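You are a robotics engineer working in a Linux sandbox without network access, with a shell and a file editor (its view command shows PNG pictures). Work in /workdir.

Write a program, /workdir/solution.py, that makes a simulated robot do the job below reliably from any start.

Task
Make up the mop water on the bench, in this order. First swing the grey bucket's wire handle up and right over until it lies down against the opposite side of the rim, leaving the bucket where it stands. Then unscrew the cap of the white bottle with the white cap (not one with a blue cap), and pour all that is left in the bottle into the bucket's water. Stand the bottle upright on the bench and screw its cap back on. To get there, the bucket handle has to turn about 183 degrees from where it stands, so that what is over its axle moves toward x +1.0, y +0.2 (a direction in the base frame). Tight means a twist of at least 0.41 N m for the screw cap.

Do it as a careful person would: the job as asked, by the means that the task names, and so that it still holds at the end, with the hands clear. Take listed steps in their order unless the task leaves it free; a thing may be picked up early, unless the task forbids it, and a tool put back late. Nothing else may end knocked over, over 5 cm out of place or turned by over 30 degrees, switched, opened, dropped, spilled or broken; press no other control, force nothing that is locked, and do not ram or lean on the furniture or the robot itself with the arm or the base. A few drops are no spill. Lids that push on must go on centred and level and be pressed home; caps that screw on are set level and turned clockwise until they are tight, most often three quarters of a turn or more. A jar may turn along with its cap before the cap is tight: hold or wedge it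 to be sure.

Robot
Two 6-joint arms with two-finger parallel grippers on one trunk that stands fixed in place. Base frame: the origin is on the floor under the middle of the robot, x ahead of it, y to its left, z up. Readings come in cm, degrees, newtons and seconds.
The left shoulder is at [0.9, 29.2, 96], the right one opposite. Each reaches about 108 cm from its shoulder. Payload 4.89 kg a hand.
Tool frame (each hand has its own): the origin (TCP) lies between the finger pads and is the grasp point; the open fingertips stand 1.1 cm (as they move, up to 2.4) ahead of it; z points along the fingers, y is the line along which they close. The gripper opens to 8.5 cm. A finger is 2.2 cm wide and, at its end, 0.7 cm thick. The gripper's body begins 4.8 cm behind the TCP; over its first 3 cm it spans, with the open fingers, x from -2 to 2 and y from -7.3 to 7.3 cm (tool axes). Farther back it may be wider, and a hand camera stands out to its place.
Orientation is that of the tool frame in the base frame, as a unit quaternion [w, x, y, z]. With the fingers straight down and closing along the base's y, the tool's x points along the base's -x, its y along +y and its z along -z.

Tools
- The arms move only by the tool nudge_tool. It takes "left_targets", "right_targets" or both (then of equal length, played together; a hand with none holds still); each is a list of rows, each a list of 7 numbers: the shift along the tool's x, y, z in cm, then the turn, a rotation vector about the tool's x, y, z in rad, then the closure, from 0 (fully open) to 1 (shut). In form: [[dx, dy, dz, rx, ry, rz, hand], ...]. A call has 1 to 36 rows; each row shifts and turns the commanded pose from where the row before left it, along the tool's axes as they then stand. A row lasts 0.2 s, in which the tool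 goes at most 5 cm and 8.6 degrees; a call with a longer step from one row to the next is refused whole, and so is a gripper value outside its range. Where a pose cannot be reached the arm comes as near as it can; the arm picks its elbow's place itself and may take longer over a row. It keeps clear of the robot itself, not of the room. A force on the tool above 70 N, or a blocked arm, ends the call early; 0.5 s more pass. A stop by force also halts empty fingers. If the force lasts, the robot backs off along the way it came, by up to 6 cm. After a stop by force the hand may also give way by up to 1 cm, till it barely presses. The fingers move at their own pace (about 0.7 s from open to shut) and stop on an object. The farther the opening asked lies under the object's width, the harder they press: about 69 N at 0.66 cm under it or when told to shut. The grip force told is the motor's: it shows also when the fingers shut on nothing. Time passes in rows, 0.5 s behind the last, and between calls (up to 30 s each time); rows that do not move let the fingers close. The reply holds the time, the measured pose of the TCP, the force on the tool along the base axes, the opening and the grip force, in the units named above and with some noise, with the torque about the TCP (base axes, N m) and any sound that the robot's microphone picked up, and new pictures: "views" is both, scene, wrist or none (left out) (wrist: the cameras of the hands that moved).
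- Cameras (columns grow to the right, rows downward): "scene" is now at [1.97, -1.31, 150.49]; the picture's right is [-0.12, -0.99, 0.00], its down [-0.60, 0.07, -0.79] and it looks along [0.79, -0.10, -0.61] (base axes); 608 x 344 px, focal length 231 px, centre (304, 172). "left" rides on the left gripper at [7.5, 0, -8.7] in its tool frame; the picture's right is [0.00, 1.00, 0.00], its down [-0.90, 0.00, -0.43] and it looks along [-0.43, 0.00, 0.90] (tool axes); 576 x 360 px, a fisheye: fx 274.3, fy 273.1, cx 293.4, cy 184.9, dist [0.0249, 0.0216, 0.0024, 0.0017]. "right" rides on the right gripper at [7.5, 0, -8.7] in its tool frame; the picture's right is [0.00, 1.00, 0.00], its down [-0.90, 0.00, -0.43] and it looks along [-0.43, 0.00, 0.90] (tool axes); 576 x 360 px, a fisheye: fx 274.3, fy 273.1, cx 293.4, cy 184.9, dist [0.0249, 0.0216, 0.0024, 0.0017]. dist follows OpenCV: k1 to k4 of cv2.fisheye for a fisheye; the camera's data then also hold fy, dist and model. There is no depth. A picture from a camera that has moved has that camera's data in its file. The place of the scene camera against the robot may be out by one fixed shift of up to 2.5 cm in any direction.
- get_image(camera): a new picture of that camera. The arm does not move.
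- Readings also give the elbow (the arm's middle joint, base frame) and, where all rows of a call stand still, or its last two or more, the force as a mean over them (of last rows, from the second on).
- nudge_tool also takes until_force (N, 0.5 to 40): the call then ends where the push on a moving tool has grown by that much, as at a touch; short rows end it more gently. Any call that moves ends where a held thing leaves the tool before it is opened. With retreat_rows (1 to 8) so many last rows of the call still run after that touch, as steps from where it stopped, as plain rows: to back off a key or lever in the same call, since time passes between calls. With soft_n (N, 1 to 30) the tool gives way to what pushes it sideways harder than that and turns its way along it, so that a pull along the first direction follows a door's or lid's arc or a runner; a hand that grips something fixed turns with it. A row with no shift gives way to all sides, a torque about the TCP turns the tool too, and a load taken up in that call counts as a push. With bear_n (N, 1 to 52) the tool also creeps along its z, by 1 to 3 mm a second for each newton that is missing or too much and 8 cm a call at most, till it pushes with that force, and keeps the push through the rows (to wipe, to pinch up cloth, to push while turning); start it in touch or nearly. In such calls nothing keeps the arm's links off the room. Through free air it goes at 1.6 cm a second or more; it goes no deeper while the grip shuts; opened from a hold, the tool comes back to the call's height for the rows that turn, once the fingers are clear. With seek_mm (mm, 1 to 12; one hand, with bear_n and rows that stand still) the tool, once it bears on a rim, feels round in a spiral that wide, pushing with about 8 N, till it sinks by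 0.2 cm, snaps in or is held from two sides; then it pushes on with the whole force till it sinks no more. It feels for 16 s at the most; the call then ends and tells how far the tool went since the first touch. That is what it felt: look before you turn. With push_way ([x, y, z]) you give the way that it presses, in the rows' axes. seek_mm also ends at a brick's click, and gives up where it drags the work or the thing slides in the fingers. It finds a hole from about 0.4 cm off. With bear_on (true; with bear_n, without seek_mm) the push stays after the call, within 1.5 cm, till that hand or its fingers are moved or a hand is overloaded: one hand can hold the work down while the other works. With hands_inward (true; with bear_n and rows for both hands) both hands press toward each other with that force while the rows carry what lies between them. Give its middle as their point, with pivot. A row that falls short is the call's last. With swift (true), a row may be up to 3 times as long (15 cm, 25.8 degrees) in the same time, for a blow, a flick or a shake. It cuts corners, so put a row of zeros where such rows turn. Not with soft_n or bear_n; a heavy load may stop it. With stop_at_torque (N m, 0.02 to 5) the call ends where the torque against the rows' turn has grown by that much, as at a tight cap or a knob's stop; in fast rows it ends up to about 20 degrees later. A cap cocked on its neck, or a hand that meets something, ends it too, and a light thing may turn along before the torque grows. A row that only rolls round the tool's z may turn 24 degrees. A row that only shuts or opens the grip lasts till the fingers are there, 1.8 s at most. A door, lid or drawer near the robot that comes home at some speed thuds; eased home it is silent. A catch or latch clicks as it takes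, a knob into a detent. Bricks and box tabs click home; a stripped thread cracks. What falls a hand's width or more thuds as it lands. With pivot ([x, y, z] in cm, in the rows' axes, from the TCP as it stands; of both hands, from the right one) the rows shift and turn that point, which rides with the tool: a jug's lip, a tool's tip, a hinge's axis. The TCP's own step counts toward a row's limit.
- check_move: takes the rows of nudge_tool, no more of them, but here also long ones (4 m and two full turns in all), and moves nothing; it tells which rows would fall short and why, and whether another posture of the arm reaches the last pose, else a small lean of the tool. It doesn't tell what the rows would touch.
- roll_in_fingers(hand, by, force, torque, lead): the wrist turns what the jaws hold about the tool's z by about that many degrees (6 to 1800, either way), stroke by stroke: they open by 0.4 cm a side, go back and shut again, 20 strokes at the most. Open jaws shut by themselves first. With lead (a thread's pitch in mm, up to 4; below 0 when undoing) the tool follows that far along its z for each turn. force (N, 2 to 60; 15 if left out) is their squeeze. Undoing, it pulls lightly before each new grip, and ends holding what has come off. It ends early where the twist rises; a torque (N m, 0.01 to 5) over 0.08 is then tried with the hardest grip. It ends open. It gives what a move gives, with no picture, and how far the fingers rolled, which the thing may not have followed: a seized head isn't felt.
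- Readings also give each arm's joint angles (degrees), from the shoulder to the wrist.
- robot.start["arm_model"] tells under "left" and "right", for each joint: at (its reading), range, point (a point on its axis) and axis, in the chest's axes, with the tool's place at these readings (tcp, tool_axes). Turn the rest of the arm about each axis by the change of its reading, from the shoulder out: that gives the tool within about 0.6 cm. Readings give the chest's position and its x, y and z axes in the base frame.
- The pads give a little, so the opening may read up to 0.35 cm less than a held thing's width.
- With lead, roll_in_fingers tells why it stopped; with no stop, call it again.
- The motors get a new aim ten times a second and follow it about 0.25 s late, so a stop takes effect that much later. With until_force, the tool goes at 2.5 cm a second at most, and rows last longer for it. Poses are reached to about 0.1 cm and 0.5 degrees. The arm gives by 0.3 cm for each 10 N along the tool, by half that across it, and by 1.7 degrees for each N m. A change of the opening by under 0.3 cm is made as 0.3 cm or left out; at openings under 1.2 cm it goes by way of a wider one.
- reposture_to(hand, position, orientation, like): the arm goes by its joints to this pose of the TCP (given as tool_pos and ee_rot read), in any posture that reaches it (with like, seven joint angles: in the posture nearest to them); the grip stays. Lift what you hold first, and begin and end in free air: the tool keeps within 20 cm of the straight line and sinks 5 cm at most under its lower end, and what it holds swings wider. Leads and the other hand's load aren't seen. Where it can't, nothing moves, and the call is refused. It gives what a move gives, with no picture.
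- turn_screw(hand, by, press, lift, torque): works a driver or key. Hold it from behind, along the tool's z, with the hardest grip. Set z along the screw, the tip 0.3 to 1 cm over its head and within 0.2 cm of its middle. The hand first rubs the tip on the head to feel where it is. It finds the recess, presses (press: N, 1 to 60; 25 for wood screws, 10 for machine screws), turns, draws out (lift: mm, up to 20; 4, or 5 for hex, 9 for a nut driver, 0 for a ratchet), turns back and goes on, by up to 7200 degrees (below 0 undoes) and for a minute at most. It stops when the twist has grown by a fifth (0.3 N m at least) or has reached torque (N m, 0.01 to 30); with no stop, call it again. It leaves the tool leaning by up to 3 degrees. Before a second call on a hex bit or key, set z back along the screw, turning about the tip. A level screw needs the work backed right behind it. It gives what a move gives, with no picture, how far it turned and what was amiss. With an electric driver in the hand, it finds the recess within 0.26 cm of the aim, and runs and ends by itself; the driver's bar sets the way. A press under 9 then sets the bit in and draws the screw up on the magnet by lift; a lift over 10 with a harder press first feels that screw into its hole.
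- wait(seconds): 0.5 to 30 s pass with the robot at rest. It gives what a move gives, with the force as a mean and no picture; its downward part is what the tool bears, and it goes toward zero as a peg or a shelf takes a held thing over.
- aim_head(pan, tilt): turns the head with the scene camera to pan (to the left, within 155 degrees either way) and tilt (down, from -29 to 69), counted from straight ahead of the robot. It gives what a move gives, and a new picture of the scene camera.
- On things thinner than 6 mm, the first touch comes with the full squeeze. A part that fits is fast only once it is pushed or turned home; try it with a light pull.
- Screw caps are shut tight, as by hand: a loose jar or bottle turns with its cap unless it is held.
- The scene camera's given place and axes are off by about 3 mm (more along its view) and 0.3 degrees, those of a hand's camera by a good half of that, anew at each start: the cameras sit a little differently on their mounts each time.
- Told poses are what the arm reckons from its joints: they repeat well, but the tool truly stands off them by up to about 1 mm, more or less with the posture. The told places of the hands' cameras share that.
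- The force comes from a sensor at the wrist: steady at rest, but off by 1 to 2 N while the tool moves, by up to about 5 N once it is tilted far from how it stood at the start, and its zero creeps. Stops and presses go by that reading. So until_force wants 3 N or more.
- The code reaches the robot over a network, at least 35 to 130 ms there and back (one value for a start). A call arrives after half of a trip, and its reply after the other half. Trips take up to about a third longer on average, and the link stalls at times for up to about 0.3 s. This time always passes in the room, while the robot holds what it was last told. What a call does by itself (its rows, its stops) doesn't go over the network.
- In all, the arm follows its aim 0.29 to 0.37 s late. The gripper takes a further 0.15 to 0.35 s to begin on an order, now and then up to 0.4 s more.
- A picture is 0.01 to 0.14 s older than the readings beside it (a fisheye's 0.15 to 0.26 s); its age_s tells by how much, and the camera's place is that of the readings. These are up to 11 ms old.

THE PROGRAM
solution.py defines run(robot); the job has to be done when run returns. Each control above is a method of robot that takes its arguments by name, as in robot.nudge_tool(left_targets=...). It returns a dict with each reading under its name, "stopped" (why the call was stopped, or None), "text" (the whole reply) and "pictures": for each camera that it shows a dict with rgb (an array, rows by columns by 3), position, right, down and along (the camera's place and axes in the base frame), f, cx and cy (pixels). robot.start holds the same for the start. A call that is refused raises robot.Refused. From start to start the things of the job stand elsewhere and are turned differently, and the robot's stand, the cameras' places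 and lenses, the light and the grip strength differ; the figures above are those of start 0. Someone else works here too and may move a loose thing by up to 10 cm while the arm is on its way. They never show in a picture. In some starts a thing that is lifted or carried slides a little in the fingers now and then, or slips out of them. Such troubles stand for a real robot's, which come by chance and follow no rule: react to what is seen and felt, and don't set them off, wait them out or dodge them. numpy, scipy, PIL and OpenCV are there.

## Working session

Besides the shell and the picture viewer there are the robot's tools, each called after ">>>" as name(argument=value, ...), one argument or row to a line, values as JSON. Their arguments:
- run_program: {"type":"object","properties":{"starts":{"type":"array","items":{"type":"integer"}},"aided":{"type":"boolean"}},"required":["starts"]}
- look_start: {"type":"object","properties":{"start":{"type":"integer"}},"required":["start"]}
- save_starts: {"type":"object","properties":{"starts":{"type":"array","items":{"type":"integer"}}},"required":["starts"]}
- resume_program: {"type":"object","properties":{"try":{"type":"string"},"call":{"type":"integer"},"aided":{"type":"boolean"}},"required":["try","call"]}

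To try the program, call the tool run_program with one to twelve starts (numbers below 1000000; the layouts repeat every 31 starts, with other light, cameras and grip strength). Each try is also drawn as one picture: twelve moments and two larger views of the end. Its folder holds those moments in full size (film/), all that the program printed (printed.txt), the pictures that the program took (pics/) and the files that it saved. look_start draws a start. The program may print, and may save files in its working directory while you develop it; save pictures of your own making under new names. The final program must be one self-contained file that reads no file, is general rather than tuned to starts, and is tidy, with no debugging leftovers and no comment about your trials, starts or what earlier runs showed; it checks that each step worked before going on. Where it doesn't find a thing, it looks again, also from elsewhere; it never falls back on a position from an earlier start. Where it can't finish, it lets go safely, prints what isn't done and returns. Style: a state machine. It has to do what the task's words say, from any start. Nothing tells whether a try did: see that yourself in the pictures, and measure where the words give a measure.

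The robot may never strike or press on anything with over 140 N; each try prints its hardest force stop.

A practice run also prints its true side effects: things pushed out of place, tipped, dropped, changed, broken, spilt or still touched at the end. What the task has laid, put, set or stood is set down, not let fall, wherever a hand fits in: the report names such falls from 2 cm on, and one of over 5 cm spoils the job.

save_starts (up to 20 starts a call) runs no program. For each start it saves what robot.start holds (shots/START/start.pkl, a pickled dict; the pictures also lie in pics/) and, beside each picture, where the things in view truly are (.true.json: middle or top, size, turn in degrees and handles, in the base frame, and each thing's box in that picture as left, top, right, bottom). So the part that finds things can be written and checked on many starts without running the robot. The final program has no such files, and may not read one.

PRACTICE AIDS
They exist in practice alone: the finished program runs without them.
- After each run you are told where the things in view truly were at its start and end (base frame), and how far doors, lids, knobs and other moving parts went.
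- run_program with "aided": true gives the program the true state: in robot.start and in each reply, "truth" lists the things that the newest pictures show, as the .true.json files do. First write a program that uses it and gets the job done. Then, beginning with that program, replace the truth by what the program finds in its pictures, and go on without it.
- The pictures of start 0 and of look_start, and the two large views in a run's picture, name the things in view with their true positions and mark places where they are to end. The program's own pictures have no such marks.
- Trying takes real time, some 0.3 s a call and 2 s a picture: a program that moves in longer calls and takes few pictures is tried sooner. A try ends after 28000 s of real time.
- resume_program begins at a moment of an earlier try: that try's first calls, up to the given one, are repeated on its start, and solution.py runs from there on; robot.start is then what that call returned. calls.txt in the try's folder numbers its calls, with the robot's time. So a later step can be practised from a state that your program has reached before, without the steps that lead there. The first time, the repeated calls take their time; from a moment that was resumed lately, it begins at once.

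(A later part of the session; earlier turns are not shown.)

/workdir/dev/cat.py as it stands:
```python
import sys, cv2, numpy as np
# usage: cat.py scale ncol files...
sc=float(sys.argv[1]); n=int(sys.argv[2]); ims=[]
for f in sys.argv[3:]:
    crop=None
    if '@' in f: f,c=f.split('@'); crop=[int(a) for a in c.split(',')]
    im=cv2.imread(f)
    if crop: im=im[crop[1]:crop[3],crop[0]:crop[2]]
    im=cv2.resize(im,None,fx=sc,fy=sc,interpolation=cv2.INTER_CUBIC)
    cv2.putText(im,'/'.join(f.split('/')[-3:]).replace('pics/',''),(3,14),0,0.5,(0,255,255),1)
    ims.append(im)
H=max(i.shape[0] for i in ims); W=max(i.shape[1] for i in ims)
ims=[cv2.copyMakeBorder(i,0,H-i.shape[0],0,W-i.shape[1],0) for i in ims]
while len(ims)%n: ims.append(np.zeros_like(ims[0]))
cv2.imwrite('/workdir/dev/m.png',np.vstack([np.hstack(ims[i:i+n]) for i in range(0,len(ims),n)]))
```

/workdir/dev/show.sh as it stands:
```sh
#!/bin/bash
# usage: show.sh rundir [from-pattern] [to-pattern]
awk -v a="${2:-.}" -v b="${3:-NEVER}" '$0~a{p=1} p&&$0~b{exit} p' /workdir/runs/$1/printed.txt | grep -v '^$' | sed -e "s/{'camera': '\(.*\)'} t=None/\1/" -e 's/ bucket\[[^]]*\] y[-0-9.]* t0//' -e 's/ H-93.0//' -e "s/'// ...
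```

```bash
cd /workdir && W=260 dev/show.sh 014_start8 "===== find_bottle" | head -120
```

```text
===== find_bottle
   #17 nudge  t=38.3 Rx21 p=[53.66,-30.58,143.18] F=[-1.9,0.1,-1.1] T=[0.17,-0.15,-0.29] w=8.53 g=0.1 q=[-35,-10,0,75,30,16,0]
   #18 repos {hand: right} t=39.7 Rx0 p=[59.92,-35.03,154.13] F=[-2.3,0.4,-1.0] T=[0.19,-0.04,-0.4] w=8.53 g=0.0 q=[-35,-10,0,75,31,-16,1]
== findbottle
   #19 nudge  t=42.8 Rx12 p=[45.93,-42.01,117.48] F=[-0.8,0.8,1.6] T=[-0.05,0.14,-0.19] w=8.53 g=0.1 q=[-57,-26,0,116,-50,-34,-45]
   #20 get_i right bottle[73.3,-37.4,96.6] y-131.0 t0 cap[73.3,-37.4,106.6] y-131.0 t0
   #21 nudge  t=44.9 Rx7 p=[58.77,-34.66,113.55] F=[-0.6,0.5,0.9] T=[0.01,0.01,-0.11] w=8.53 g=0.0 q=[-4,-1,0,95,-32,-95,3]
   #22 get_i right bottle[73.3,-37.4,96.6] y-131.0 t0 cap[73.3,-37.4,106.6] y-131.0 t0
===== take_bottle
   #23 nudge  t=47.8 Rx11 p=[63.49,-45.64,104.52] F=[-1.8,0.9,-0.6] T=[0.03,-0.21,-0.31] w=8.53 g=0.0 q=[-41,24,0,92,-47,-26,-72]
== take7
   #24 get_i right bottle[73.3,-37.4,96.6] y-131.0 t0 cap[73.3,-37.4,106.6] y-131.0 t0
   #25 nudge  t=49.5 Rx5 p=[67.64,-42.13,102.0] F=[-1.9,0.6,-0.4] T=[0.02,-0.19,-0.29] w=8.53 g=0.0 q=[-34,26,0,89,-36,-29,-58]
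== take0
   #26 get_i right bottle[73.3,-37.4,96.6] y-131.0 t0 cap[73.3,-37.4,106.6] y-131.0 t0
   #27 nudge  t=51.4 Rx6 p=[72.48,-37.89,98.97] F=[-1.6,0.0,0.1] T=[0.03,-0.1,-0.21] w=8.53 g=0.0 q=[-27,31,0,85,-25,-33,-46]
== around
   #28 get_i right bottle[73.3,-37.4,96.6] y-131.0 t0 cap[73.3,-37.4,106.6] y-131.0 t0
   #29 nudge  t=53.6 Rx1 p=[72.48,-37.94,98.99] F=[-1.3,-0.3,0.0] T=[0.07,-0.11,-0.18] w=6.64 g=72.7 q=[-27,31,0,85,-25,-33,-46]
===== stand_bottle
   #30 nudge  t=55.3 Rx3 p=[72.49,-37.9,100.45] F=[-1.4,1.2,-1.9] T=[-0.03,-0.11,-0.29] w=6.64 g=73.1 q=[-27,30,0,84,-27,-33,-46]
   #31 nudge  t=63.1 Rx36 p=[55.47,16.92,100.63] F=[-1.6,-0.1,-1.4] T=[0.05,-0.03,-0.1] w=6.64 g=73.3 q=[49,38,0,67,-14,-121,16]
   #32 nudge  t=64.7 Rx5 p=[59.14,25.91,100.69] F=[-1.5,0.6,-1.5] T=[0.0,-0.07,-0.2] w=6.64 g=73.0 q=[52,54,0,37,-29,-123,18]
   #33 nudge {until_force: 5} t=66.6 Rx8 p=[59.15,25.91,99.08] F=[-0.2,0.7,0.5] T=[0.01,-0.02,-0.2] w=6.64 g=72.8 q=[52,54,0,40,-26,-123,18] STOP: stopped in row 7 (right hand): the force on the tool changed by as much as was asked; the commanded pose now lies
set down stopped in row 7 (right hand): the force on the tool changed by as much as was asked; the commanded pose now lies on the rows line, as far along as the tool got 0.0799999999999983
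   #34 nudge  t=67.9 Rx1 p=[59.16,25.91,99.08] F=[-0.9,0.9,0.4] T=[-0.01,-0.04,-0.22] w=8.53 g=0.0 q=[52,54,0,40,-26,-123,18]
== released
   #35 get_i right bottle[60.2,26.0,96.6] y-156.0 t0 cap[60.2,26.0,106.6] y-156.0 t0
   #36 nudge  t=69.6 Rx5 p=[59.88,25.96,99.04] F=[-1.6,1.3,0.2] T=[0.07,0.01,-0.31] w=8.53 g=0.0 q=[52,48,0,65,23,-127,0]
   #37 nudge  t=71.8 Rx1 p=[59.86,25.96,99.02] F=[-1.7,1.0,-0.3] T=[0.1,-0.07,-0.29] w=6.64 g=72.8 q=[52,48,0,66,23,-127,0]
===== unscrew_cap
   #38 nudge  t=73.2 Lx1 p=[37.37,53.88,138.85] F=[-0.4,-0.7,-1.2] T=[-0.02,-0.12,0.03] w=5.48 g=0.0 q=[-71,-9,0,62,20,59,-142]
== cap
   #39 nudge  t=76.8 Lx15 p=[60.07,26.0,116.09] F=[0.3,0.3,0.5] T=[-0.05,0.05,-0.01] w=5.48 g=0.1 q=[3,8,0,79,87,90,-90]
   #40 get_i left bottle[60.2,26.0,96.6] y-156.0 t0 cap[60.2,26.0,106.6] y-156.0 t0
   #41 nudge  t=79.9 Lx12 p=[60.09,26.07,116.11] F=[-0.1,0.0,0.1] T=[0.0,-0.02,0.01] w=5.48 g=0.0 q=[3,7,0,80,87,90,90]
   #42 get_i left bottle[60.2,26.0,96.6] y-156.0 t0 cap[60.2,26.0,106.6] y-156.0 t0
   #43 nudge  t=81.8 Lx6 p=[60.07,26.07,116.15] F=[0.2,0.6,-0.3] T=[-0.08,0.02,-0.01] w=5.48 g=0.0 q=[3,8,0,79,87,90,0]
   #44 nudge  t=84.3 Lx9 p=[60.37,26.04,108.14] F=[-0.1,0.0,0.3] T=[0.0,-0.02,0.0] w=5.48 g=0.0 q=[3,8,0,90,98,90,0]
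   #45 nudge  t=85.7 Lx1 p=[60.37,26.04,108.12] F=[0.2,0.2,0.9] T=[-0.02,0.01,0.01] w=3.31 g=74.6 q=[3,8,0,90,98,90,0]
== capheld
   #46 get_i left bottle[60.2,26.0,96.6] y-156.0 t0 cap[60.2,26.0,106.6] y-156.0 t0
   #47 get_i right bottle[60.2,26.0,96.6] y-156.0 t0 cap[60.2,26.0,106.6] y-156.0 t0
   #48 roll_ {hand: left, by: -900, force: 50, lead: -3} t=119.0 Lx0 p=[60.31,26.02,108.94] F=[0.3,0.0,-0.2] T=[0.01,0.03,-0.01] w=3.36 g=74.5 q=[3,8,0,89,97,90,152] STOP: it has come off its thread and is still held || fingers rolled: -331.0 | strokes: 4 | st
   #49 nudge  t=120.8 Lx6 p=[60.3,26.03,112.0] F=[0.1,0.0,-0.2] T=[-0.01,-0.01,0.0] w=3.36 g=74.8 q=[3,8,0,85,92,90,152]
== capoff
   #50 get_i left bottle[60.3,26.0,96.6] y-156.0 t0 cap[60.2,26.0,110.4] y179.0 t0
   #51 get_i right bottle[60.3,26.0,96.6] y-156.0 t0 cap[60.3,26.0,110.4] y179.0 t0
   #52 nudge  t=121.9 Lx2 p=[60.26,26.02,115.94] F=[0.5,0.3,0.0] T=[-0.04,0.05,-0.02] w=3.36 g=75.0 q=[3,8,0,79,87,90,152]
===== pour
   #53 nudge  t=126.8 Lx20 p=[66.34,46.43,98.05] F=[0.2,0.0,0.8] T=[0.0,0.03,0.0] w=3.36 g=74.9 q=[-17,17,0,94,112,90,0]
== parked
   #54 get_i left bottle[60.3,26.0,96.6] y-156.0 t0 cap[66.3,46.4,96.5] y47.0 t0
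   #55 wait {seconds: 1} t=128.4 Lx0 p=[66.35,46.41,98.06] F=[0.2,-0.1,0.6] T=[0.01,0.02,0.01] w=3.36 g=74.5 q=[-17,17,0,94,112,90,0] Rx0 p=[59.91,25.94,99.02] F=[-2.0,1.1,0.2] T=[0.05,0.0,-0.34] w=6.64 g=73.6 q=[52,48,0,65,23,-127,0]
   #56 nudge  t=129.6 Rx3 p=[59.91,25.97,100.45] F=[-1.3,1.9,-1.7] T=[0.07,-0.03,-0.42] w=6.64 g=72.0 q=[52,47,0,65,21,-127,0]
   #57 wait {seconds: 1} t=131.2 Lx0 p=[66.36,46.41,98.05] F=[0.3,-0.1,0.5] T=[0.0,0.04,0.01] w=3.36 g=74.8 q=[-17,17,0,94,112,90,0] Rx0 p=[59.91,25.97,100.46] F=[-1.1,1.6,-2.1] T=[0.08,-0.07,-0.38] w=6.64 g=72.0 q=[52,47,0,65,22,-127,0]
   #58 nudge  t=136.8 Rx25 p=[68.76,-3.0,127.3] F=[-1.4,1.2,-2.3] T=[0.09,-0.1,-0.31] w=6.61 g=71.9 q=[24,14,0,76,0,-99,0]
   #59 wait {seconds: 1} t=138.4 Lx0 p=[66.36,46.41,98.05] F=[0.2,0.0,0.7] T=[0.0,0.02,0.0] w=3.36 g=75.0 q=[-17,17,0,94,112,90,0] Rx0 p=[68.76,-2.96,127.36] F=[-2.0,1.1,-2.0] T=[0.08,-0.07,-0.33] w=6.61 g=72.2 q=[24,14,0,76,0,-99,0]
== prepour
   #60 get_i right bottle[68.7,-3.0,124.3] y-155.0 t3 cap[66.3,46.4,96.5] y47.0 t0
   #61 nudge  t=146.3 Rx36 p=[67.03,3.34,123.12] F=[-1.5,1.4,-1.6] T=[0.05,-0.07,-0.35] w=6.61 g=72.1 q=[32,18,0,76,4,-106,107]
   #62 nudge  t=150.9 Rx20 p=[68.76,-3.04,125.6] F=[-1.9,1.9,-1.2] T=[0.1,-0.13,-0.42] w=6.61 g=68.5 q=[24,14,0,78,2,-99,166]
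   #63 wait {seconds: 2} t=153.5 Lx0 p=[66.35,46.4,98.06] F=[0.1,0.1,0.4] T=[-0.01,0.01,0.0] w=3.36 g=74.6 q=[-17,17,0,94,112,90,0] Rx0 p=[68.76,-3.03,125.6] F=[-1.7,2.0,-1.0] T=[0.1,-0.11,-0.46] w=6.61 g=68.2 q=[24,14,0,78,2,-99,166]
   #64 wait {seconds: 2} t=156.0 Lx0 p=[66.35,46.4,98.05] F=[0.1,0.3,0.3] T=[-0.05,0.01,0.0] w=3.36 g=75.0 q=[-17,17,0,94,112,90,0] Rx0 p=[68.76,-3.02,125.6] F=[-1.9,1.7,-0.7] T=[0.09,-0.06,-0.42] w=6.61 g=68.3 q=[24,14,0,78,2,-99,166]
== poured
   #65 get_i right bottle[68.5,-2.5,127.9] y-176.0 t165 cap[66.3,46.4,96.5] y47.0 t0
   #66 nudge  t=162.3 Rx28 p=[68.77,-3.0,127.45] F=[-1.0,1.7,-0.3] T=[0.06,0.0,-0.38] w=6.61 g=68.1 q=[24,14,0,76,0,-100,0]
   #67 wait {seconds: 1} t=163.8 Lx0 p=[66.36,46.4,98.06] F=[0.2,0.5,0.3] T=[-0.07,0.03,0.0] w=3.36 g=74.6 q=[-17,17,0,94,112,90,0] Rx0 p=[68.76,-2.97,127.43] F=[-1.4,1.6,-0.9] T=[0.08,-0.08,-0.37] w=6.61 g=68.0 q=[25,14,0,76,0,-100,0]
   #68 nudge  t=169.7 Rx26 p=[59.92,25.81,100.33] F=[-1.2,1.1,0.0] T=[0.06,0.04,-0.3] w=6.61 g=68.2 q=[52,47,0,65,22,-127,0]
   #69 wait {seconds: 1} t=171.2 Lx0 p=[66.36,46.37,98.14] F=[0.0,0.6,0.1] T=[-0.08,-0.01,0.0] w=3.36 g=74.3 q=[-17,17,0,94,111,90,0] Rx0 p=[59.94,25.8,100.35] F=[-1.6,1.9,-0.3] T=[0.08,0.0,-0.41] w=6.61 g=68.0 q=[52,47,0,65,22,-127,0]
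   #70 nudge {until_force: 5} t=172.7 Rx8 p=[59.95,25.81,99.55] F=[-1.2,1.6,0.9] T=[0.07,0.0,-0.35] w=6.61 g=67.9 q=[52,47,0,66,23,-127,0] STOP: stopped in row 4 (right hand): the force on the tool changed by as much as was asked; the commanded pose now lies o
set down stopped in row 4 (right hand): the force on the tool changed by as much as was asked; the commanded pose now lies on the rows line, as far along as the tool got 0.5499999999999972
   #71 nudge  t=174.1 Rx1 p=[59.94,25.81,99.55] F=[-1.2,1.7,0.7] T=[0.05,0.05,-0.37] w=8.53 g=0.1 q=[52,47,0,66,23,-127,0]
   #72 nudge  t=174.9 Rx1 p=[59.88,25.97,98.97] F=[-0.9,1.5,0.3] T=[0.07,-0.01,-0.3] w=8.53 g=0.0 q=[52,48,0,65,23,-127,0]
   #73 nudge  t=177.0 Rx1 p=[59.87,25.97,98.98] F=[-1.2,1.1,0.6] T=[0.05,0.05,-0.27] w=6.64 g=72.7 q=[52,48,0,65,23,-127,0]
   #74 wait {seconds: 1} t=178.5 Lx0 p=[66.36,46.37,98.14] F=[0.0,0.5,0.3] T=[-0.07,0.0,0.01] w=3.36 g=74.7 q=[-17,17,0,94,111,90,0] Rx0 p=[59.87,25.97,98.98] F=[-1.6,1.3,0.5] T=[0.06,0.03,-0.31] w=6.64 g=73.0 q=[52,48,0,65,23,-127,0]
== parked2
   #75 get_i left bottle[60.7,26.1,96.6] y-154.0 t0 cap[66.3,46.4,96.5] y46.0 t0
===== seat_cap
== mouth
   #76 nudge  t=182.5 Lx16 p=[60.1,25.95,116.21] F=[0.4,0.7,0.3] T=[-0.1,0.04,0.01] w=3.36 g=75.0 q=[3,8,0,79,86,90,-90]
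   #77 get_i left bottle[60.7,26.1,96.6] y-154.0 t0 cap[60.1,26.0,113.6] y-66.0 t0
   #78 nudge  t=185.6 Lx12 p=[60.08,25.94,116.19] F=[0.1,0.5,0.3] T=[-0.07,0.02,0.01] w=3.36 g=74.9 q=[3,8,0,79,87,90,90]
   #79 get_i left bottle[60.7,26.1,96.6] y-154.0 t0 cap[60.1,25.9,113.6] y113.0 t0
cap in hand [ 0.04 -0.02  1.69] 0
   #80 nudge  t=186.9 Lx3 p=[60.56,26.13,111.76] F=[0.1,0.4,1.1] T=[-0.05,0.01,0.03] w=3.36 g=74.9 q=[3,8,0,85,93,90,90]
== overmouth
   #81 get_i left bottle[60.7,26.1,96.6] y-154.0 t0 cap[60.5,26.1,109.2] y113.0 t0
   #82 get_i right bottle[60.7,26.1,96.6] y-154.0 t0 cap[60.6,26.1,109.2] y113.0 t0
   #83 nudge {until_force: 5} t=188.8 Lx10 p=[60.6,26.1,110.68] F=[0.0,0.3,2.2] T=[-0.04,-0.05,0.01] w=3.36 g=74.4 q=[3,8,0,86,95,90,90] STOP: stopped in row 6 (left hand): the force on the tool changed by as much as was asked; the commanded pose now lies on t
== touch
   #84 get_i right bottle[60.7,26.1,96.6] y-154.0 t0 cap[60.6,26.1,108.1] y113.0 t0
   #85 nudge {bear_n: 10, seek_mm: 4} t=192.2 Lx10 p=[60.65,26.15,109.5] F=[0.4,0.7,2.0] T=[-0.06,0.03,0.0] w=3.36 g=75.2 q=[2,9,0,88,96,90,90] STOP: stopped in row 10 (left hand): it sank and bears again, or is held from two sides; the commanded pose is now t
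== sought
   #86 get_i right bottle[60.6,26.1,96.6] y-154.0 t0 cap[60.6,26.1,106.9] y113.0 t0
===== tighten_cap
   #87 roll_ {hand: left, by: 720, force: 30, lead: 3, torque: 0.8} t=219.8 Lx0 p=[60.63,26.06,109.26] F=[0.3,0.4,0.2] T=[-0.05,0.04,0.01] w=4.96 g=0.1 q=[3,9,0,88,97,90,-13] STOP: the twist at the wrist rose to the torque asked for || fingers rolled: 269.0 | 
== tight
   #88 get_i right bottle[60.6,26.1,96.6] y-154.0 t0 cap[60.6,26.1,106.6] y-158.0 t0
   #89 nudge  t=221.2 Lx1 p=[60.64,26.08,109.29] F=[0.2,1.9,1.5] T=[-0.09,-0.03,0.02] w=3.39 g=75.1 q=[3,8,0,88,97,90,-13]
   #90 nudge {stop_at_torque: 0.8} t=222.6 Lx20 p=[60.65,26.03,109.29] F=[0.0,-0.1,0.4] T=[-0.08,-0.02,0.2] w=3.39 g=74.9 q=[3,9,0,88,97,90,-15] STOP: stopped in row 4 (left hand): the torque grew by the amount asked; the commanded pose is now the measured one
   #91 wait {seconds: 1} t=224.1 Lx0 p=[60.64,26.05,109.29] F=[0.3,0.0,0.5] T=[-0.05,0.05,0.17] w=3.39 g=75.2 q=[3,8,0,88,97,90,-15] Rx0 p=[59.82,25.9,98.97] F=[-1.5,1.7,0.4] T=[0.05,-0.04,-0.53] w=6.64 g=72.3 q=[53,49,0,64,22,-130,0]
   #92 get_i right bottle[60.6,26.0,96.6] y-156.0 t0 cap[60.6,26.0,106.6] y-160.0 t0
===== finish
   #93 nudge  t=225.6 Lx1 p=[60.64,26.05,109.3] F=[0.0,0.7,0.3] T=[-0.09,0.0,0.01] w=6.03 g=0.1 q=[3,8,0,88,97,90,-15]
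   #94 nudge  t=227.2 Lx5 p=[60.72,26.0,116.29] F=[-0.2,0.6,0.1] T=[-0.09,-0.05,0.0] w=6.03 g=0.0 q=[3,8,0,78,87,90,-15]
   #95 nudge  t=231.1 Lx16 p=[37.52,53.87,138.94] F=[-0.2,-1.1,-1.0] T=[0.04,-0.07,0.02] w=6.03 g=0.0 q=[-71,-9,0,62,20,59,-142]
   #96 nudge  t=232.5 Rx1 p=[59.81,25.92,98.96] F=[-1.0,0.9,-0.2] T=[0.09,-0.07,-0.25] w=8.47 g=0.0 q=[53,48,0,64,23,-129,0]
   #97 nudge  t=234.3 Rx6 p=[53.03,24.24,98.93] F=[-1.0,1.6,0.5] T=[0.06,0.04,-0.35] w=8.47 g=0.2 q=[57,43,0,75,28,-133,0]
== end
   #98 get_i right bottle[60.6,26.1,96.6] y-156.0 t0 cap[60.6,26.1,106.6] y-160.0 t0
   #99 nudge  t=236.1 Rx5 p=[53.0,24.23,104.97] F=[-1.6,1.1,-0.6] T=[0.09,-0.11,-0.29] w=8.47 g=0.1 q=[57,39,0,71,20,-133,0]
   #100 nudge  t=244.4 Rx36 p=[26.3,-30.79,169.77] F=[-1.8,-0.6,-3.1] T=[0.05,0.48,-0.14] w=8.47 g=0.0 q=[-6,1,0,69,139,-90,-82]
   #101 nudge  t=249.8 Rx24 p=[32.67,-58.32,129.99] F=[-1.8,0.6,-0.8] T=[0.11,-0.16,-0.31] w=8.47 g=0.1 q=[-87,4,0,101,216,-59,-168]
                                                                                                                                                                                                                                                                    
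```

>>> run_program(
  starts=[0,1,15,16,22,25],
  aided=true,
)

```text
start 0: the program ran to its end; ended at 131 s after 55 calls; force stops 0; side effects: flask neutral is still touched; picture: runs/015_start0/film.png
truly, at the start (base frame, cm): bucket handle middle [49.3, 4.0, 109.8], turned to 93.0 degrees (shut 93.0, open -93.0); neutral cleaner bottle middle [70.7, -19.2, 96.6], turned 169.0 degrees; bucket middle [62.3, 6.6, 99.2], turned -79.0 degrees
truly, at the end (base frame, cm): bucket handle middle [75.4, 9.1, 109.8], turned to -93.0 degrees (shut 93.0, open -93.0); neutral cleaner bottle middle [55.0, -16.0, 96.6], turned 179.0 degrees; bucket middle [62.4, 6.5, 99.2], turned -79.0 degrees; pad bench top top [92.3, 10.0, 86.0], turned -90.0 degrees; screw cap middle [68.2, 35.4, 86.9], turned 12.0 degrees; high absorbency mop pad middle [90.0, 37.0, 87.1], its own corners [[82.3, 56.7, 87.1], [83.7, 16.8, 87.1], [97.7, 17.3, 87.1], [96.3, 57.1, 87.1]], 100% lying open; damp mop pad middle [88.0, -19.0, 86.5], its own corners [[81.9, 0.9, 86.5], [80.6, -38.5, 86.5], [94.1, -38.9, 86.5], [95.4, 0.4, 86.5]], 100% lying open; brush drawer middle [69.0, 10.0, 71.9], slid to 0.0 (shut 0.0, open 40.0); glove drawer middle [69.0, -45.7, 71.9], slid to 0.0 (shut 0.0, open 40.0); pad drawer middle [69.0, 65.7, 71.9], slid to 0.0 (shut 0.0, open 40.0)
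truly, parts that move: bucket handle turns from 93 (shut) to -93 (open) degrees: 93 at the start, -93 to 93 on the way, -93 at the end; brush drawer slides from 0 (shut) to 400 (open) mm: 0 at the start, 0 to 0 on the way, 0 at the end; glove drawer slides from 0 (shut) to 400 (open) mm: 0 at the start, 0 to 0 on the way, 0 at the end; pad drawer slides from 0 (shut) to 400 (open) mm: 0 at the start, 0 to 0 on the way, 0 at the end

start 1: the program ran to its end; ended at 302 s after 101 calls; force stops 0; side effects: none; picture: runs/015_start1/film.png
truly, at the start (base frame, cm): bucket handle middle [66.0, 1.7, 109.8], turned to 93.0 degrees (shut 93.0, open -93.0); neutral cleaner bottle middle [67.4, -20.1, 96.6], turned -167.0 degrees; bucket middle [66.0, 15.0, 99.2], turned 0.0 degrees; screw cap middle [67.4, -20.1, 106.6], turned -167.0 degrees
truly, at the end (base frame, cm): bucket handle middle [66.1, 28.3, 109.8], turned to -93.0 degrees (shut 93.0, open -93.0); neutral cleaner bottle middle [57.6, -10.0, 96.6], turned -165.0 degrees; bucket middle [66.0, 15.0, 99.2], turned 0.0 degrees; pad bench top top [92.3, 10.0, 86.0], turned -90.0 degrees
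truly, parts that move: bucket handle turns from 93 (shut) to -93 (open) degrees: 93 at the start, -93 to 93 on the way, -93 at the end; brush drawer slides from 0 (shut) to 400 (open) mm: 0 at the start, 0 to 0 on the way, 0 at the end; glove drawer slides from 0 (shut) to 400 (open) mm: 0 at the start, 0 to 0 on the way, 0 at the end; pad drawer slides from 0 (shut) to 400 (open) mm: 0 at the start, 0 to 0 on the way, 0 at the end

start 15: the program ran to its end; ended at 216 s after 82 calls; force stops 0; side effects: flask neutral/cap on the floor; flask neutral is still touched; picture: runs/015_start15/film.png
truly, at the start (base frame, cm): bucket handle middle [75.2, 15.6, 109.8], turned to 93.0 degrees (shut 93.0, open -93.0); neutral cleaner bottle middle [55.0, -28.9, 96.6], turned -160.0 degrees; bucket middle [62.3, 18.7, 99.2], turned 77.0 degrees; pad bench top top [92.3, 10.0, 86.0], turned -90.0 degrees; screw cap middle [55.0, -28.9, 106.6], turned -160.0 degrees
truly, at the end (base frame, cm): bucket handle middle [49.4, 21.8, 109.8], turned to -93.0 degrees (shut 93.0, open -93.0); neutral cleaner bottle middle [54.7, -16.0, 96.6], turned -176.0 degrees; bucket middle [62.3, 18.7, 99.2], turned 77.0 degrees; pad bench top top [92.3, 10.0, 86.0], turned -90.0 degrees; damp mop pad middle [88.0, -19.0, 86.5], its own corners [[81.9, 0.9, 86.5], [80.6, -38.5, 86.5], [94.1, -38.9, 86.5], [95.4, 0.4, 86.5]], 100% lying open; brush drawer middle [69.0, 10.0, 71.9], slid to 0.0 (shut 0.0, open 40.0); glove drawer middle [69.0, -45.7, 71.9], slid to 0.0 (shut 0.0, open 40.0)
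truly, parts that move: bucket handle turns from 93 (shut) to -93 (open) degrees: 93 at the start, -93 to 93 on the way, -93 at the end; brush drawer slides from 0 (shut) to 400 (open) mm: 0 at the start, 0 to 0 on the way, 0 at the end; glove drawer slides from 0 (shut) to 400 (open) mm: 0 at the start, 0 to 0 on the way, 0 at the end; pad drawer slides from 0 (shut) to 400 (open) mm: 0 at the start, 0 to 0 on the way, 0 at the end

start 16: the program ran to its end; ended at 257 s after 107 calls; force stops 0; side effects: none; picture: runs/015_start16/film.png
truly, at the start (base frame, cm): bucket handle middle [55.5, -1.5, 109.8], turned to 93.0 degrees (shut 93.0, open -93.0); neutral cleaner bottle middle [65.3, -23.6, 96.6], turned 54.0 degrees; bucket middle [67.6, 3.9, 99.2], turned -66.0 degrees; screw cap middle [65.3, -23.6, 106.6], turned 54.0 degrees
truly, at the end (base frame, cm): bucket handle middle [79.8, 9.2, 109.8], turned to -93.0 degrees (shut 93.0, open -93.0); neutral cleaner bottle middle [59.9, 36.0, 96.6], turned 23.0 degrees; bucket middle [67.7, 3.9, 99.2], turned -66.0 degrees; pad bench top top [97.3, 15.0, 86.0], turned -90.0 degrees; screw cap middle [59.9, 36.0, 106.6], turned 29.0 degrees; brush drawer middle [74.0, 15.0, 71.9], slid to 0.0 (shut 0.0, open 40.0); high absorbency mop pad middle [95.0, 42.0, 87.1], its own corners [[87.3, 61.6, 87.1], [88.7, 21.8, 87.1], [102.7, 22.3, 87.1], [101.3, 62.1, 87.1]], 100% lying open
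truly, parts that move: bucket handle turns from 93 (shut) to -93 (open) degrees: 93 at the start, -93 to 93 on the way, -93 at the end; brush drawer slides from 0 (shut) to 400 (open) mm: 0 at the start, 0 to 0 on the way, 0 at the end; glove drawer slides from 0 (shut) to 400 (open) mm: 0 at the start, 0 to 0 on the way, 0 at the end

start 22: the program ran to its end; ended at 27 s after 15 calls; force stops 0; side effects: none; picture: runs/015_start22/film.png
truly, at the start (base frame, cm): bucket handle middle [66.4, -5.0, 109.8], turned to 93.0 degrees (shut 93.0, open -93.0); neutral cleaner bottle middle [69.8, -32.9, 96.6], turned 38.0 degrees; bucket middle [63.6, 8.0, 99.2], turned 12.0 degrees
truly, at the end (base frame, cm): bucket handle middle [60.9, 21.0, 109.8], turned to -93.0 degrees (shut 93.0, open -93.0); neutral cleaner bottle middle [69.8, -32.9, 96.6], turned 38.0 degrees; bucket middle [63.6, 8.0, 99.2], turned 12.0 degrees
truly, parts that move: bucket handle turns from 93 (shut) to -93 (open) degrees: 93 at the start, -93 to 93 on the way, -93 at the end; brush drawer slides from 0 (shut) to 400 (open) mm: 0 at the start, 0 to 0 on the way, 0 at the end

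start 25: the program ran to its end; ended at 287 s after 103 calls; force stops 0; side effects: none; picture: runs/015_start25/film.png
truly, at the start (base frame, cm): bucket handle middle [47.9, 6.2, 109.8], turned to 93.0 degrees (shut 93.0, open -93.0); neutral cleaner bottle middle [63.8, -39.1, 96.6], turned 61.0 degrees; bucket middle [61.0, 8.1, 99.2], turned -82.0 degrees
truly, at the end (base frame, cm): bucket handle middle [74.2, 10.0, 109.8], turned to -93.0 degrees (shut 93.0, open -93.0); neutral cleaner bottle middle [55.4, -16.0, 96.6], turned 87.0 degrees; bucket middle [61.1, 8.0, 99.2], turned -82.0 degrees; pad bench top top [92.3, 5.0, 86.0], turned -90.0 degrees
truly, parts that move: bucket handle turns from 93 (shut) to -93 (open) degrees: 93 at the start, -93 to 93 on the way, -93 at the end; brush drawer slides from 0 (shut) to 400 (open) mm: 0 at the start, 0 to 0 on the way, 0 at the end; glove drawer slides from 0 (shut) to 400 (open) mm: 0 at the start, 0 to 0 on the way, 0 at the end; pad drawer slides from 0 (shut) to 400 (open) mm: 0 at the start, 0 to 0 on the way, 0 at the end
```

```bash
cd /workdir; W=420 dev/show.sh 015_start0 "===== unscrew" | head -40; echo ------; W=420 dev/show.sh 015_start22 | tail -12
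```

```text
===== unscrew_cap
   #37 nudge  t=68.4 Lx1 p=[37.48,53.93,138.92] F=[-0.1,1.3,-0.6] T=[-0.2,-0.06,-0.02] w=5.56 g=0.0 q=[-71,-9,0,61,20,59,-142]
== cap
   #38 nudge  t=75.2 Lx30 p=[54.93,-16.08,116.23] F=[0.5,0.5,0.4] T=[-0.08,0.08,0.01] w=5.56 g=0.0 q=[40,40,0,32,72,90,-90]
   #39 get_i left bottle[55.0,-16.0,96.6] y179.0 t0 cap[55.0,-16.0,106.6] y179.0 t0
   #40 nudge  t=78.6 Lx12 p=[54.89,-16.09,116.25] F=[-0.3,-0.2,0.3] T=[0.02,-0.03,0.0] w=5.56 g=0.1 q=[40,40,0,32,72,90,90]
   #41 get_i left bottle[55.0,-16.0,96.6] y179.0 t0 cap[55.0,-16.0,106.6] y179.0 t0
   #42 nudge  t=80.7 Lx6 p=[54.9,-16.1,116.27] F=[0.6,0.3,-0.3] T=[-0.03,0.09,0.0] w=5.56 g=0.1 q=[40,40,0,32,73,90,0]
   #43 nudge  t=83.2 Lx9 p=[54.98,-16.06,108.24] F=[0.5,0.7,0.6] T=[-0.09,0.05,0.02] w=5.56 g=0.1 q=[40,37,0,49,86,90,0]
   #44 nudge  t=85.0 Lx1 p=[55.0,-16.04,108.26] F=[0.7,1.8,1.0] T=[-0.04,-0.07,0.02] w=3.4 g=68.9 q=[40,37,0,49,86,90,0]
== capheld
   #45 get_i left bottle[55.0,-16.0,96.6] y179.0 t0 cap[55.0,-16.0,106.6] y179.0 t0
   #46 get_i right bottle[55.0,-16.0,96.6] y179.0 t0 cap[55.0,-16.0,106.6] y179.0 t0
   #47 roll_ {hand: left, by: -900, force: 50, lead: -3} t=119.2 Lx0 p=[55.04,-15.96,109.19] F=[-0.5,0.3,-0.1] T=[-0.03,-0.06,0.0] w=3.4 g=66.7 q=[40,37,0,47,84,90,152] STOP: it has come off its thread and is still held || fingers rolled: -331.0 | strokes: 4 | stopped: it has come off its thread and is still held
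   #48 nudge  t=121.1 Lx6 p=[55.01,-15.97,112.19] F=[0.2,-0.1,0.0] T=[0.01,0.02,0.01] w=3.4 g=66.9 q=[40,38,0,42,80,90,152]
== capoff
   #49 get_i left bottle[55.0,-16.0,96.6] y179.0 t0 cap[55.0,-16.0,110.4] y155.0 t0
   #50 get_i right bottle[55.0,-16.0,96.6] y179.0 t0 cap[55.0,-16.0,110.4] y155.0 t0
   #51 nudge  t=122.6 Lx2 p=[55.01,-15.96,116.17] F=[-0.2,0.3,-0.2] T=[-0.03,-0.03,0.01] w=3.4 g=66.8 q=[40,40,0,32,72,90,152]
===== pour
   #52 nudge  t=130.1 Lx32 p=[62.64,32.57,99.89] F=[-0.5,0.0,-0.2] T=[0.01,-0.05,0.02] w=0.0 g=15.9 q=[-4,11,0,100,114,90,4] STOP: stopped in row 32 (left hand): the held thing left the tool; the commanded pose is now the measured one || heard: thud
TROUBLE the left hand was stopped: stopped in row 32 (left hand): the held thing left the tool; the commanded pose is now the measured one
== trouble
   #53 get_i left bottle[55.0,-16.0,96.6] y179.0 t0 cap[68.2,35.4,86.9] y12.0 t0
   #54 get_i right bottle[55.0,-16.0,96.6] y179.0 t0 cap[68.2,35.4,86.9] y12.0 t0
   #55 get_i scene bottle[55.0,-16.0,96.6] y179.0 t0 cap[68.2,35.4,86.9] y12.0 t0
                                                                                                                                                                                                                                                                                                                                                                                                                                    
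------
   #7 get_i left H93.0 bottle[69.8,-32.9,96.6] y38.0 t0 cap[69.8,-32.9,106.6] y38.0 t0
   #8 get_i right H93.0 bottle[69.8,-32.9,96.6] y38.0 t0 cap[69.8,-32.9,106.6] y38.0 t0
   #9 nudge  t=13.3 Rx10 p=[63.85,-5.09,111.88] F=[-0.5,-1.6,-0.5] T=[0.19,-0.04,0.05] w=8.51 g=0.0 q=[10,11,0,112,178,59,34]
   #10 nudge  t=21.3 Rx36 p=[58.32,17.49,121.46] F=[-0.4,-0.6,-1.3] T=[0.12,-0.11,0.09] w=4.39 g=0.0 q=[51,32,0,58,120,132,17]
   #11 nudge  t=24.4 Rx12 p=[58.66,19.48,111.35] F=[-0.5,-1.4,-1.9] T=[0.04,-0.22,0.15] w=8.42 g=0.1 q=[54,42,0,60,122,148,11]
   #12 nudge  t=26.3 Rx6 p=[51.91,22.47,115.61] F=[-0.5,-1.3,-2.4] T=[0.0,-0.28,0.1] w=8.42 g=0.0 q=[60,40,0,54,106,149,21] || right hand out of reach, approached as far as the arm can: row 6 (row 6: the arm would meet the other arm; short by 0.5 cm and 0.0 degrees)
TROUBLE the right hand was stopped: out of reach
== trouble
   #13 get_i left bottle[69.8,-32.9,96.6] y38.0 t0
   #14 get_i right bottle[69.8,-32.9,96.6] y38.0 t0
   #15 get_i scene bottle[69.8,-32.9,96.6] y38.0 t0
                                                                                                                                                                                                                                                                                                                                                                                                                                    
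```

```bash
cd /workdir && W=420 dev/show.sh 015_start15 "===== unscrew" | head -70
```

```text
===== unscrew_cap
   #40 nudge  t=92.7 Lx1 p=[37.36,53.92,138.88] F=[-0.6,1.4,1.0] T=[-0.05,0.02,0.0] w=5.52 g=0.1 q=[-71,-9,0,62,20,59,-142]
== cap
   #41 nudge  t=99.5 Lx30 p=[54.95,-16.04,116.14] F=[-0.4,0.3,0.2] T=[-0.04,-0.05,0.01] w=5.52 g=0.1 q=[40,40,0,32,72,90,-90]
   #42 get_i left bottle[55.0,-15.9,96.6] y-165.0 t0 cap[55.0,-16.0,106.6] y-165.0 t0
   #43 nudge  t=102.7 Lx12 p=[54.97,-16.02,116.15] F=[-0.3,1.0,-0.2] T=[-0.12,-0.03,0.02] w=5.52 g=0.1 q=[40,40,0,32,72,90,90]
   #44 get_i left bottle[55.0,-15.9,96.6] y-165.0 t0 cap[55.0,-15.9,106.6] y-165.0 t0
   #45 nudge  t=104.7 Lx6 p=[54.98,-16.02,116.14] F=[-0.9,1.1,-0.1] T=[-0.15,-0.12,0.04] w=5.52 g=0.0 q=[40,40,0,32,72,90,0]
   #46 nudge  t=107.2 Lx9 p=[55.05,-15.93,108.19] F=[-0.4,0.3,0.6] T=[-0.02,-0.05,0.01] w=5.52 g=0.1 q=[40,37,0,49,86,90,0]
   #47 nudge  t=108.8 Lx1 p=[55.04,-15.95,108.22] F=[-0.7,-0.9,0.8] T=[-0.06,0.08,-0.01] w=3.36 g=70.8 q=[40,37,0,49,86,90,0]
== capheld
   #48 get_i left bottle[55.0,-15.9,96.6] y-165.0 t0 cap[55.0,-15.9,106.6] y-165.0 t0
   #49 get_i right bottle[55.0,-15.9,96.6] y-165.0 t0 cap[55.0,-15.9,106.6] y-165.0 t0
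   #50 roll_ {hand: left, by: -900, force: 50, lead: -3} t=142.9 Lx0 p=[55.02,-15.93,109.01] F=[-0.2,0.7,0.2] T=[-0.1,-0.01,0.0] w=3.36 g=70.8 q=[40,37,0,48,85,90,153] STOP: it has come off its thread and is still held || fingers rolled: -331.0 | strokes: 4 | stopped: it has come off its thread and is still held
   #51 nudge  t=144.8 Lx6 p=[55.02,-15.95,112.01] F=[-0.2,0.5,-0.2] T=[-0.04,-0.02,0.03] w=3.36 g=71.1 q=[40,38,0,42,80,90,153]
== capoff
   #52 get_i left bottle[55.0,-15.9,96.6] y-165.0 t0 cap[55.0,-15.9,110.4] y170.0 t0
   #53 get_i right bottle[55.0,-15.9,96.6] y-165.0 t0 cap[55.0,-15.9,110.4] y170.0 t0
   #54 nudge  t=146.1 Lx2 p=[54.99,-15.92,116.03] F=[-0.3,0.6,-0.5] T=[-0.08,-0.03,0.0] w=3.36 g=70.8 q=[40,40,0,32,72,90,153]
===== pour
   #55 nudge  t=154.7 Lx36 p=[69.01,43.89,134.87] F=[0.9,1.0,0.6] T=[-0.16,0.18,-0.06] w=3.36 g=70.4 q=[-10,2,0,76,117,101,38]
   #56 nudge  t=157.9 Lx12 p=[61.28,44.63,98.03] F=[-0.1,0.1,0.0] T=[0.02,-0.02,0.0] w=3.36 g=70.9 q=[-17,10,0,103,114,90,0]
== parked
   #57 get_i left bottle[55.0,-15.9,96.6] y-165.0 t0 cap[61.2,44.6,96.9] y69.0 t1
   #58 wait {seconds: 1} t=159.5 Lx0 p=[61.28,44.63,98.04] F=[-0.4,0.1,-0.1] T=[0.01,-0.05,0.0] w=3.36 g=70.3 q=[-17,10,0,103,113,90,0] Rx0 p=[54.85,-16.03,98.94] F=[0.6,0.0,-1.4] T=[0.05,-0.25,0.13] w=6.72 g=69.2 q=[13,4,0,134,48,-88,0]
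   #59 nudge  t=160.8 Rx3 p=[54.88,-16.02,100.45] F=[1.4,-0.3,-3.8] T=[0.12,-0.31,0.2] w=6.72 g=69.7 q=[13,2,0,133,45,-88,0]
   #60 wait {seconds: 1} t=162.4 Lx0 p=[61.28,44.63,98.03] F=[-0.2,0.3,-0.2] T=[-0.01,-0.02,0.0] w=3.36 g=70.4 q=[-17,10,0,103,114,90,0] Rx0 p=[54.89,-16.02,100.45] F=[1.8,-0.1,-3.4] T=[0.1,-0.25,0.2] w=6.72 g=69.4 q=[13,2,0,133,45,-88,0]
   #61 nudge  t=168.3 Rx26 p=[61.37,17.59,127.28] F=[1.8,0.2,-3.3] T=[0.09,-0.26,0.14] w=6.72 g=69.2 q=[46,31,0,52,-7,-121,0]
   #62 wait {seconds: 1} t=169.9 Lx0 p=[61.29,44.65,98.03] F=[0.0,0.4,0.0] T=[-0.04,-0.03,0.02] w=3.36 g=71.2 q=[-17,10,0,103,113,90,0] Rx0 p=[61.38,17.55,127.29] F=[2.0,0.1,-3.1] T=[0.09,-0.22,0.18] w=6.72 g=69.1 q=[46,31,0,52,-7,-121,0]
== prepour
   #63 get_i right bottle[61.5,17.7,125.0] y-165.0 t0 cap[61.2,44.6,96.9] y69.0 t1
   #64 nudge  t=177.9 Rx36 p=[63.11,11.27,123.09] F=[2.1,-0.3,-3.4] T=[0.11,-0.31,0.23] w=6.72 g=68.1 q=[41,24,0,68,2,-116,-106]
   #65 nudge  t=182.6 Rx20 p=[61.43,17.64,125.55] F=[1.5,-0.7,-2.0] T=[0.1,-0.24,0.26] w=6.69 g=63.0 q=[46,31,0,55,-4,-121,-166]
   #66 wait {seconds: 2} t=185.2 Lx0 p=[61.28,44.65,98.03] F=[0.0,0.5,-0.3] T=[-0.05,-0.03,0.02] w=3.36 g=70.3 q=[-17,10,0,103,113,90,0] Rx0 p=[61.42,17.61,125.54] F=[1.6,-1.2,-1.8] T=[0.09,-0.22,0.33] w=6.69 g=62.7 q=[46,31,0,55,-4,-121,-166]
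   #67 wait {seconds: 2} t=187.8 Lx0 p=[61.28,44.65,98.03] F=[0.1,0.4,-0.3] T=[-0.05,-0.01,0.02] w=3.36 g=70.0 q=[-17,10,0,103,113,90,0] Rx0 p=[61.42,17.61,125.54] F=[1.3,-1.0,-2.2] T=[0.1,-0.26,0.28] w=6.69 g=62.5 q=[46,31,0,55,-4,-121,-166]
== poured
   #68 get_i right bottle[61.4,17.1,128.0] y-158.0 t165 cap[61.2,44.6,96.9] y69.0 t1
   #69 nudge  t=194.2 Rx28 p=[61.43,17.71,127.35] F=[1.9,0.2,-2.4] T=[0.11,-0.31,0.14] w=6.64 g=59.6 q=[46,31,0,52,-8,-121,0]
   #70 wait {seconds: 1} t=195.7 Lx0 p=[61.28,44.66,98.03] F=[0.2,0.4,-0.1] T=[-0.04,0.0,0.02] w=3.36 g=70.6 q=[-17,10,0,103,113,90,0] Rx0 p=[61.39,17.67,127.36] F=[2.1,0.0,-2.4] T=[0.11,-0.3,0.17] w=6.64 g=59.4 q=[46,31,0,52,-8,-121,0]
   #71 nudge  t=201.9 Rx27 p=[54.77,-15.81,100.37] F=[0.4,-0.5,-2.0] T=[0.1,-0.23,0.19] w=6.61 g=59.7 q=[13,3,0,133,45,-88,0]
   #72 wait {seconds: 1} t=203.4 Lx0 p=[61.3,44.69,98.03] F=[0.0,0.7,-0.4] T=[-0.06,0.0,-0.01] w=3.36 g=70.7 q=[-17,10,0,103,113,90,0] Rx0 p=[54.8,-15.83,100.34] F=[0.9,-0.4,-1.6] T=[0.08,-0.19,0.2] w=6.61 g=60.0 q=[13,3,0,133,45,-88,0]
   #73 nudge {until_force: 5} t=205.2 Rx8 p=[54.86,-15.82,99.01] F=[1.5,0.2,0.0] T=[0.05,-0.14,0.16] w=6.61 g=59.5 q=[13,4,0,134,48,-88,0] STOP: stopped in row 6 (right hand): the force on the tool changed by as much as was asked; the commanded pose now lies on the rows line, as far along as the tool got || 
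set down stopped in row 6 (right hand): the force on the tool changed by as much as was asked; the commanded pose now lies on the rows line, as far along as the tool got 0.010000000000005116
   #74 nudge  t=206.7 Rx1 p=[54.86,-15.82,99.02] F=[1.3,0.0,-0.6] T=[0.05,-0.11,0.15] w=8.51 g=0.0 q=[13,4,0,134,48,-88,0]
   #75 nudge  t=207.7 Rx1 p=[54.82,-16.0,98.99] F=[1.2,0.2,-1.2] T=[0.07,-0.19,0.15] w=8.51 g=0.0 q=[13,4,0,134,48,-88,0]
   #76 nudge  t=210.3 Rx1 p=[54.82,-16.02,99.01] F=[1.9,0.6,-1.2] T=[0.07,-0.21,0.11] w=6.64 g=69.0 q=[13,4,0,134,48,-88,0]
   #77 wait {seconds: 1} t=211.8 Lx0 p=[61.3,44.68,98.03] F=[-0.2,0.4,-0.2] T=[-0.02,-0.03,0.0] w=3.36 g=70.4 q=[-17,10,0,103,113,90,0] Rx0 p=[54.82,-16.02,99.0] F=[1.7,0.7,-1.2] T=[0.07,-0.2,0.09] w=6.64 g=69.2 q=[13,4,0,134,48,-88,0]
== parked2
   #78 get_i left bottle[54.7,-16.0,96.6] y-176.0 t0 cap[61.2,44.6,96.8] y69.0 t1
===== seat_cap
== mouth
   #79 nudge  t=215.2 Lx36 p=[69.16,44.44,129.94] F=[0.5,0.3,-0.6] T=[-0.05,0.02,-0.04] w=0.0 g=50.9 q=[-11,3,0,79,116,99,-20] STOP: stopped in row 11 (left hand): the held thing left the tool; the commanded pose is now the measured one || heard: thud
TROUBLE the left hand was stopped: stopped in row 11 (left hand): the held thing left the tool; the commanded pose is now the measured one
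== trouble
   #80 get_i left bottle[54.7,-16.0,96.6] y-176.0 t0
   #81 get_i right bottle[54.7,-16.0,96.6] y-176.0 t0
   #82 get_i scene bottle[54.7,-16.0,96.6] y-176.0 t0
                                                                                                                                                                                                                                                                                                                                                                                                                                    
```

```bash
cd /workdir && grep -c MOVED runs/015_*/printed.txt; ls runs/015_start0/pics | grep png | tr '\n' ' '; python3 dev/cat.py 1 3 $(ls runs/015_start0/pics/*.png | tail -9)
```

```text
runs/015_start0/printed.txt:0
runs/015_start1/printed.txt:0
runs/015_start15/printed.txt:0
runs/015_start16/printed.txt:0
runs/015_start22/printed.txt:0
runs/015_start25/printed.txt:0
000_left.png 000_right.png 000_scene.png 002_left.png 004_right.png 008_left.png 009_right.png 017_left.png 018_right.png 021_left.png 026_right.png 029_right.png 032_right.png 034_right.png 036_right.png 044_right.png 051_left.png 053_left.png 058_left.png 059_right.png 063_left.png 064_right.png 068_left.png 069_right.png 070_scene.png 
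```

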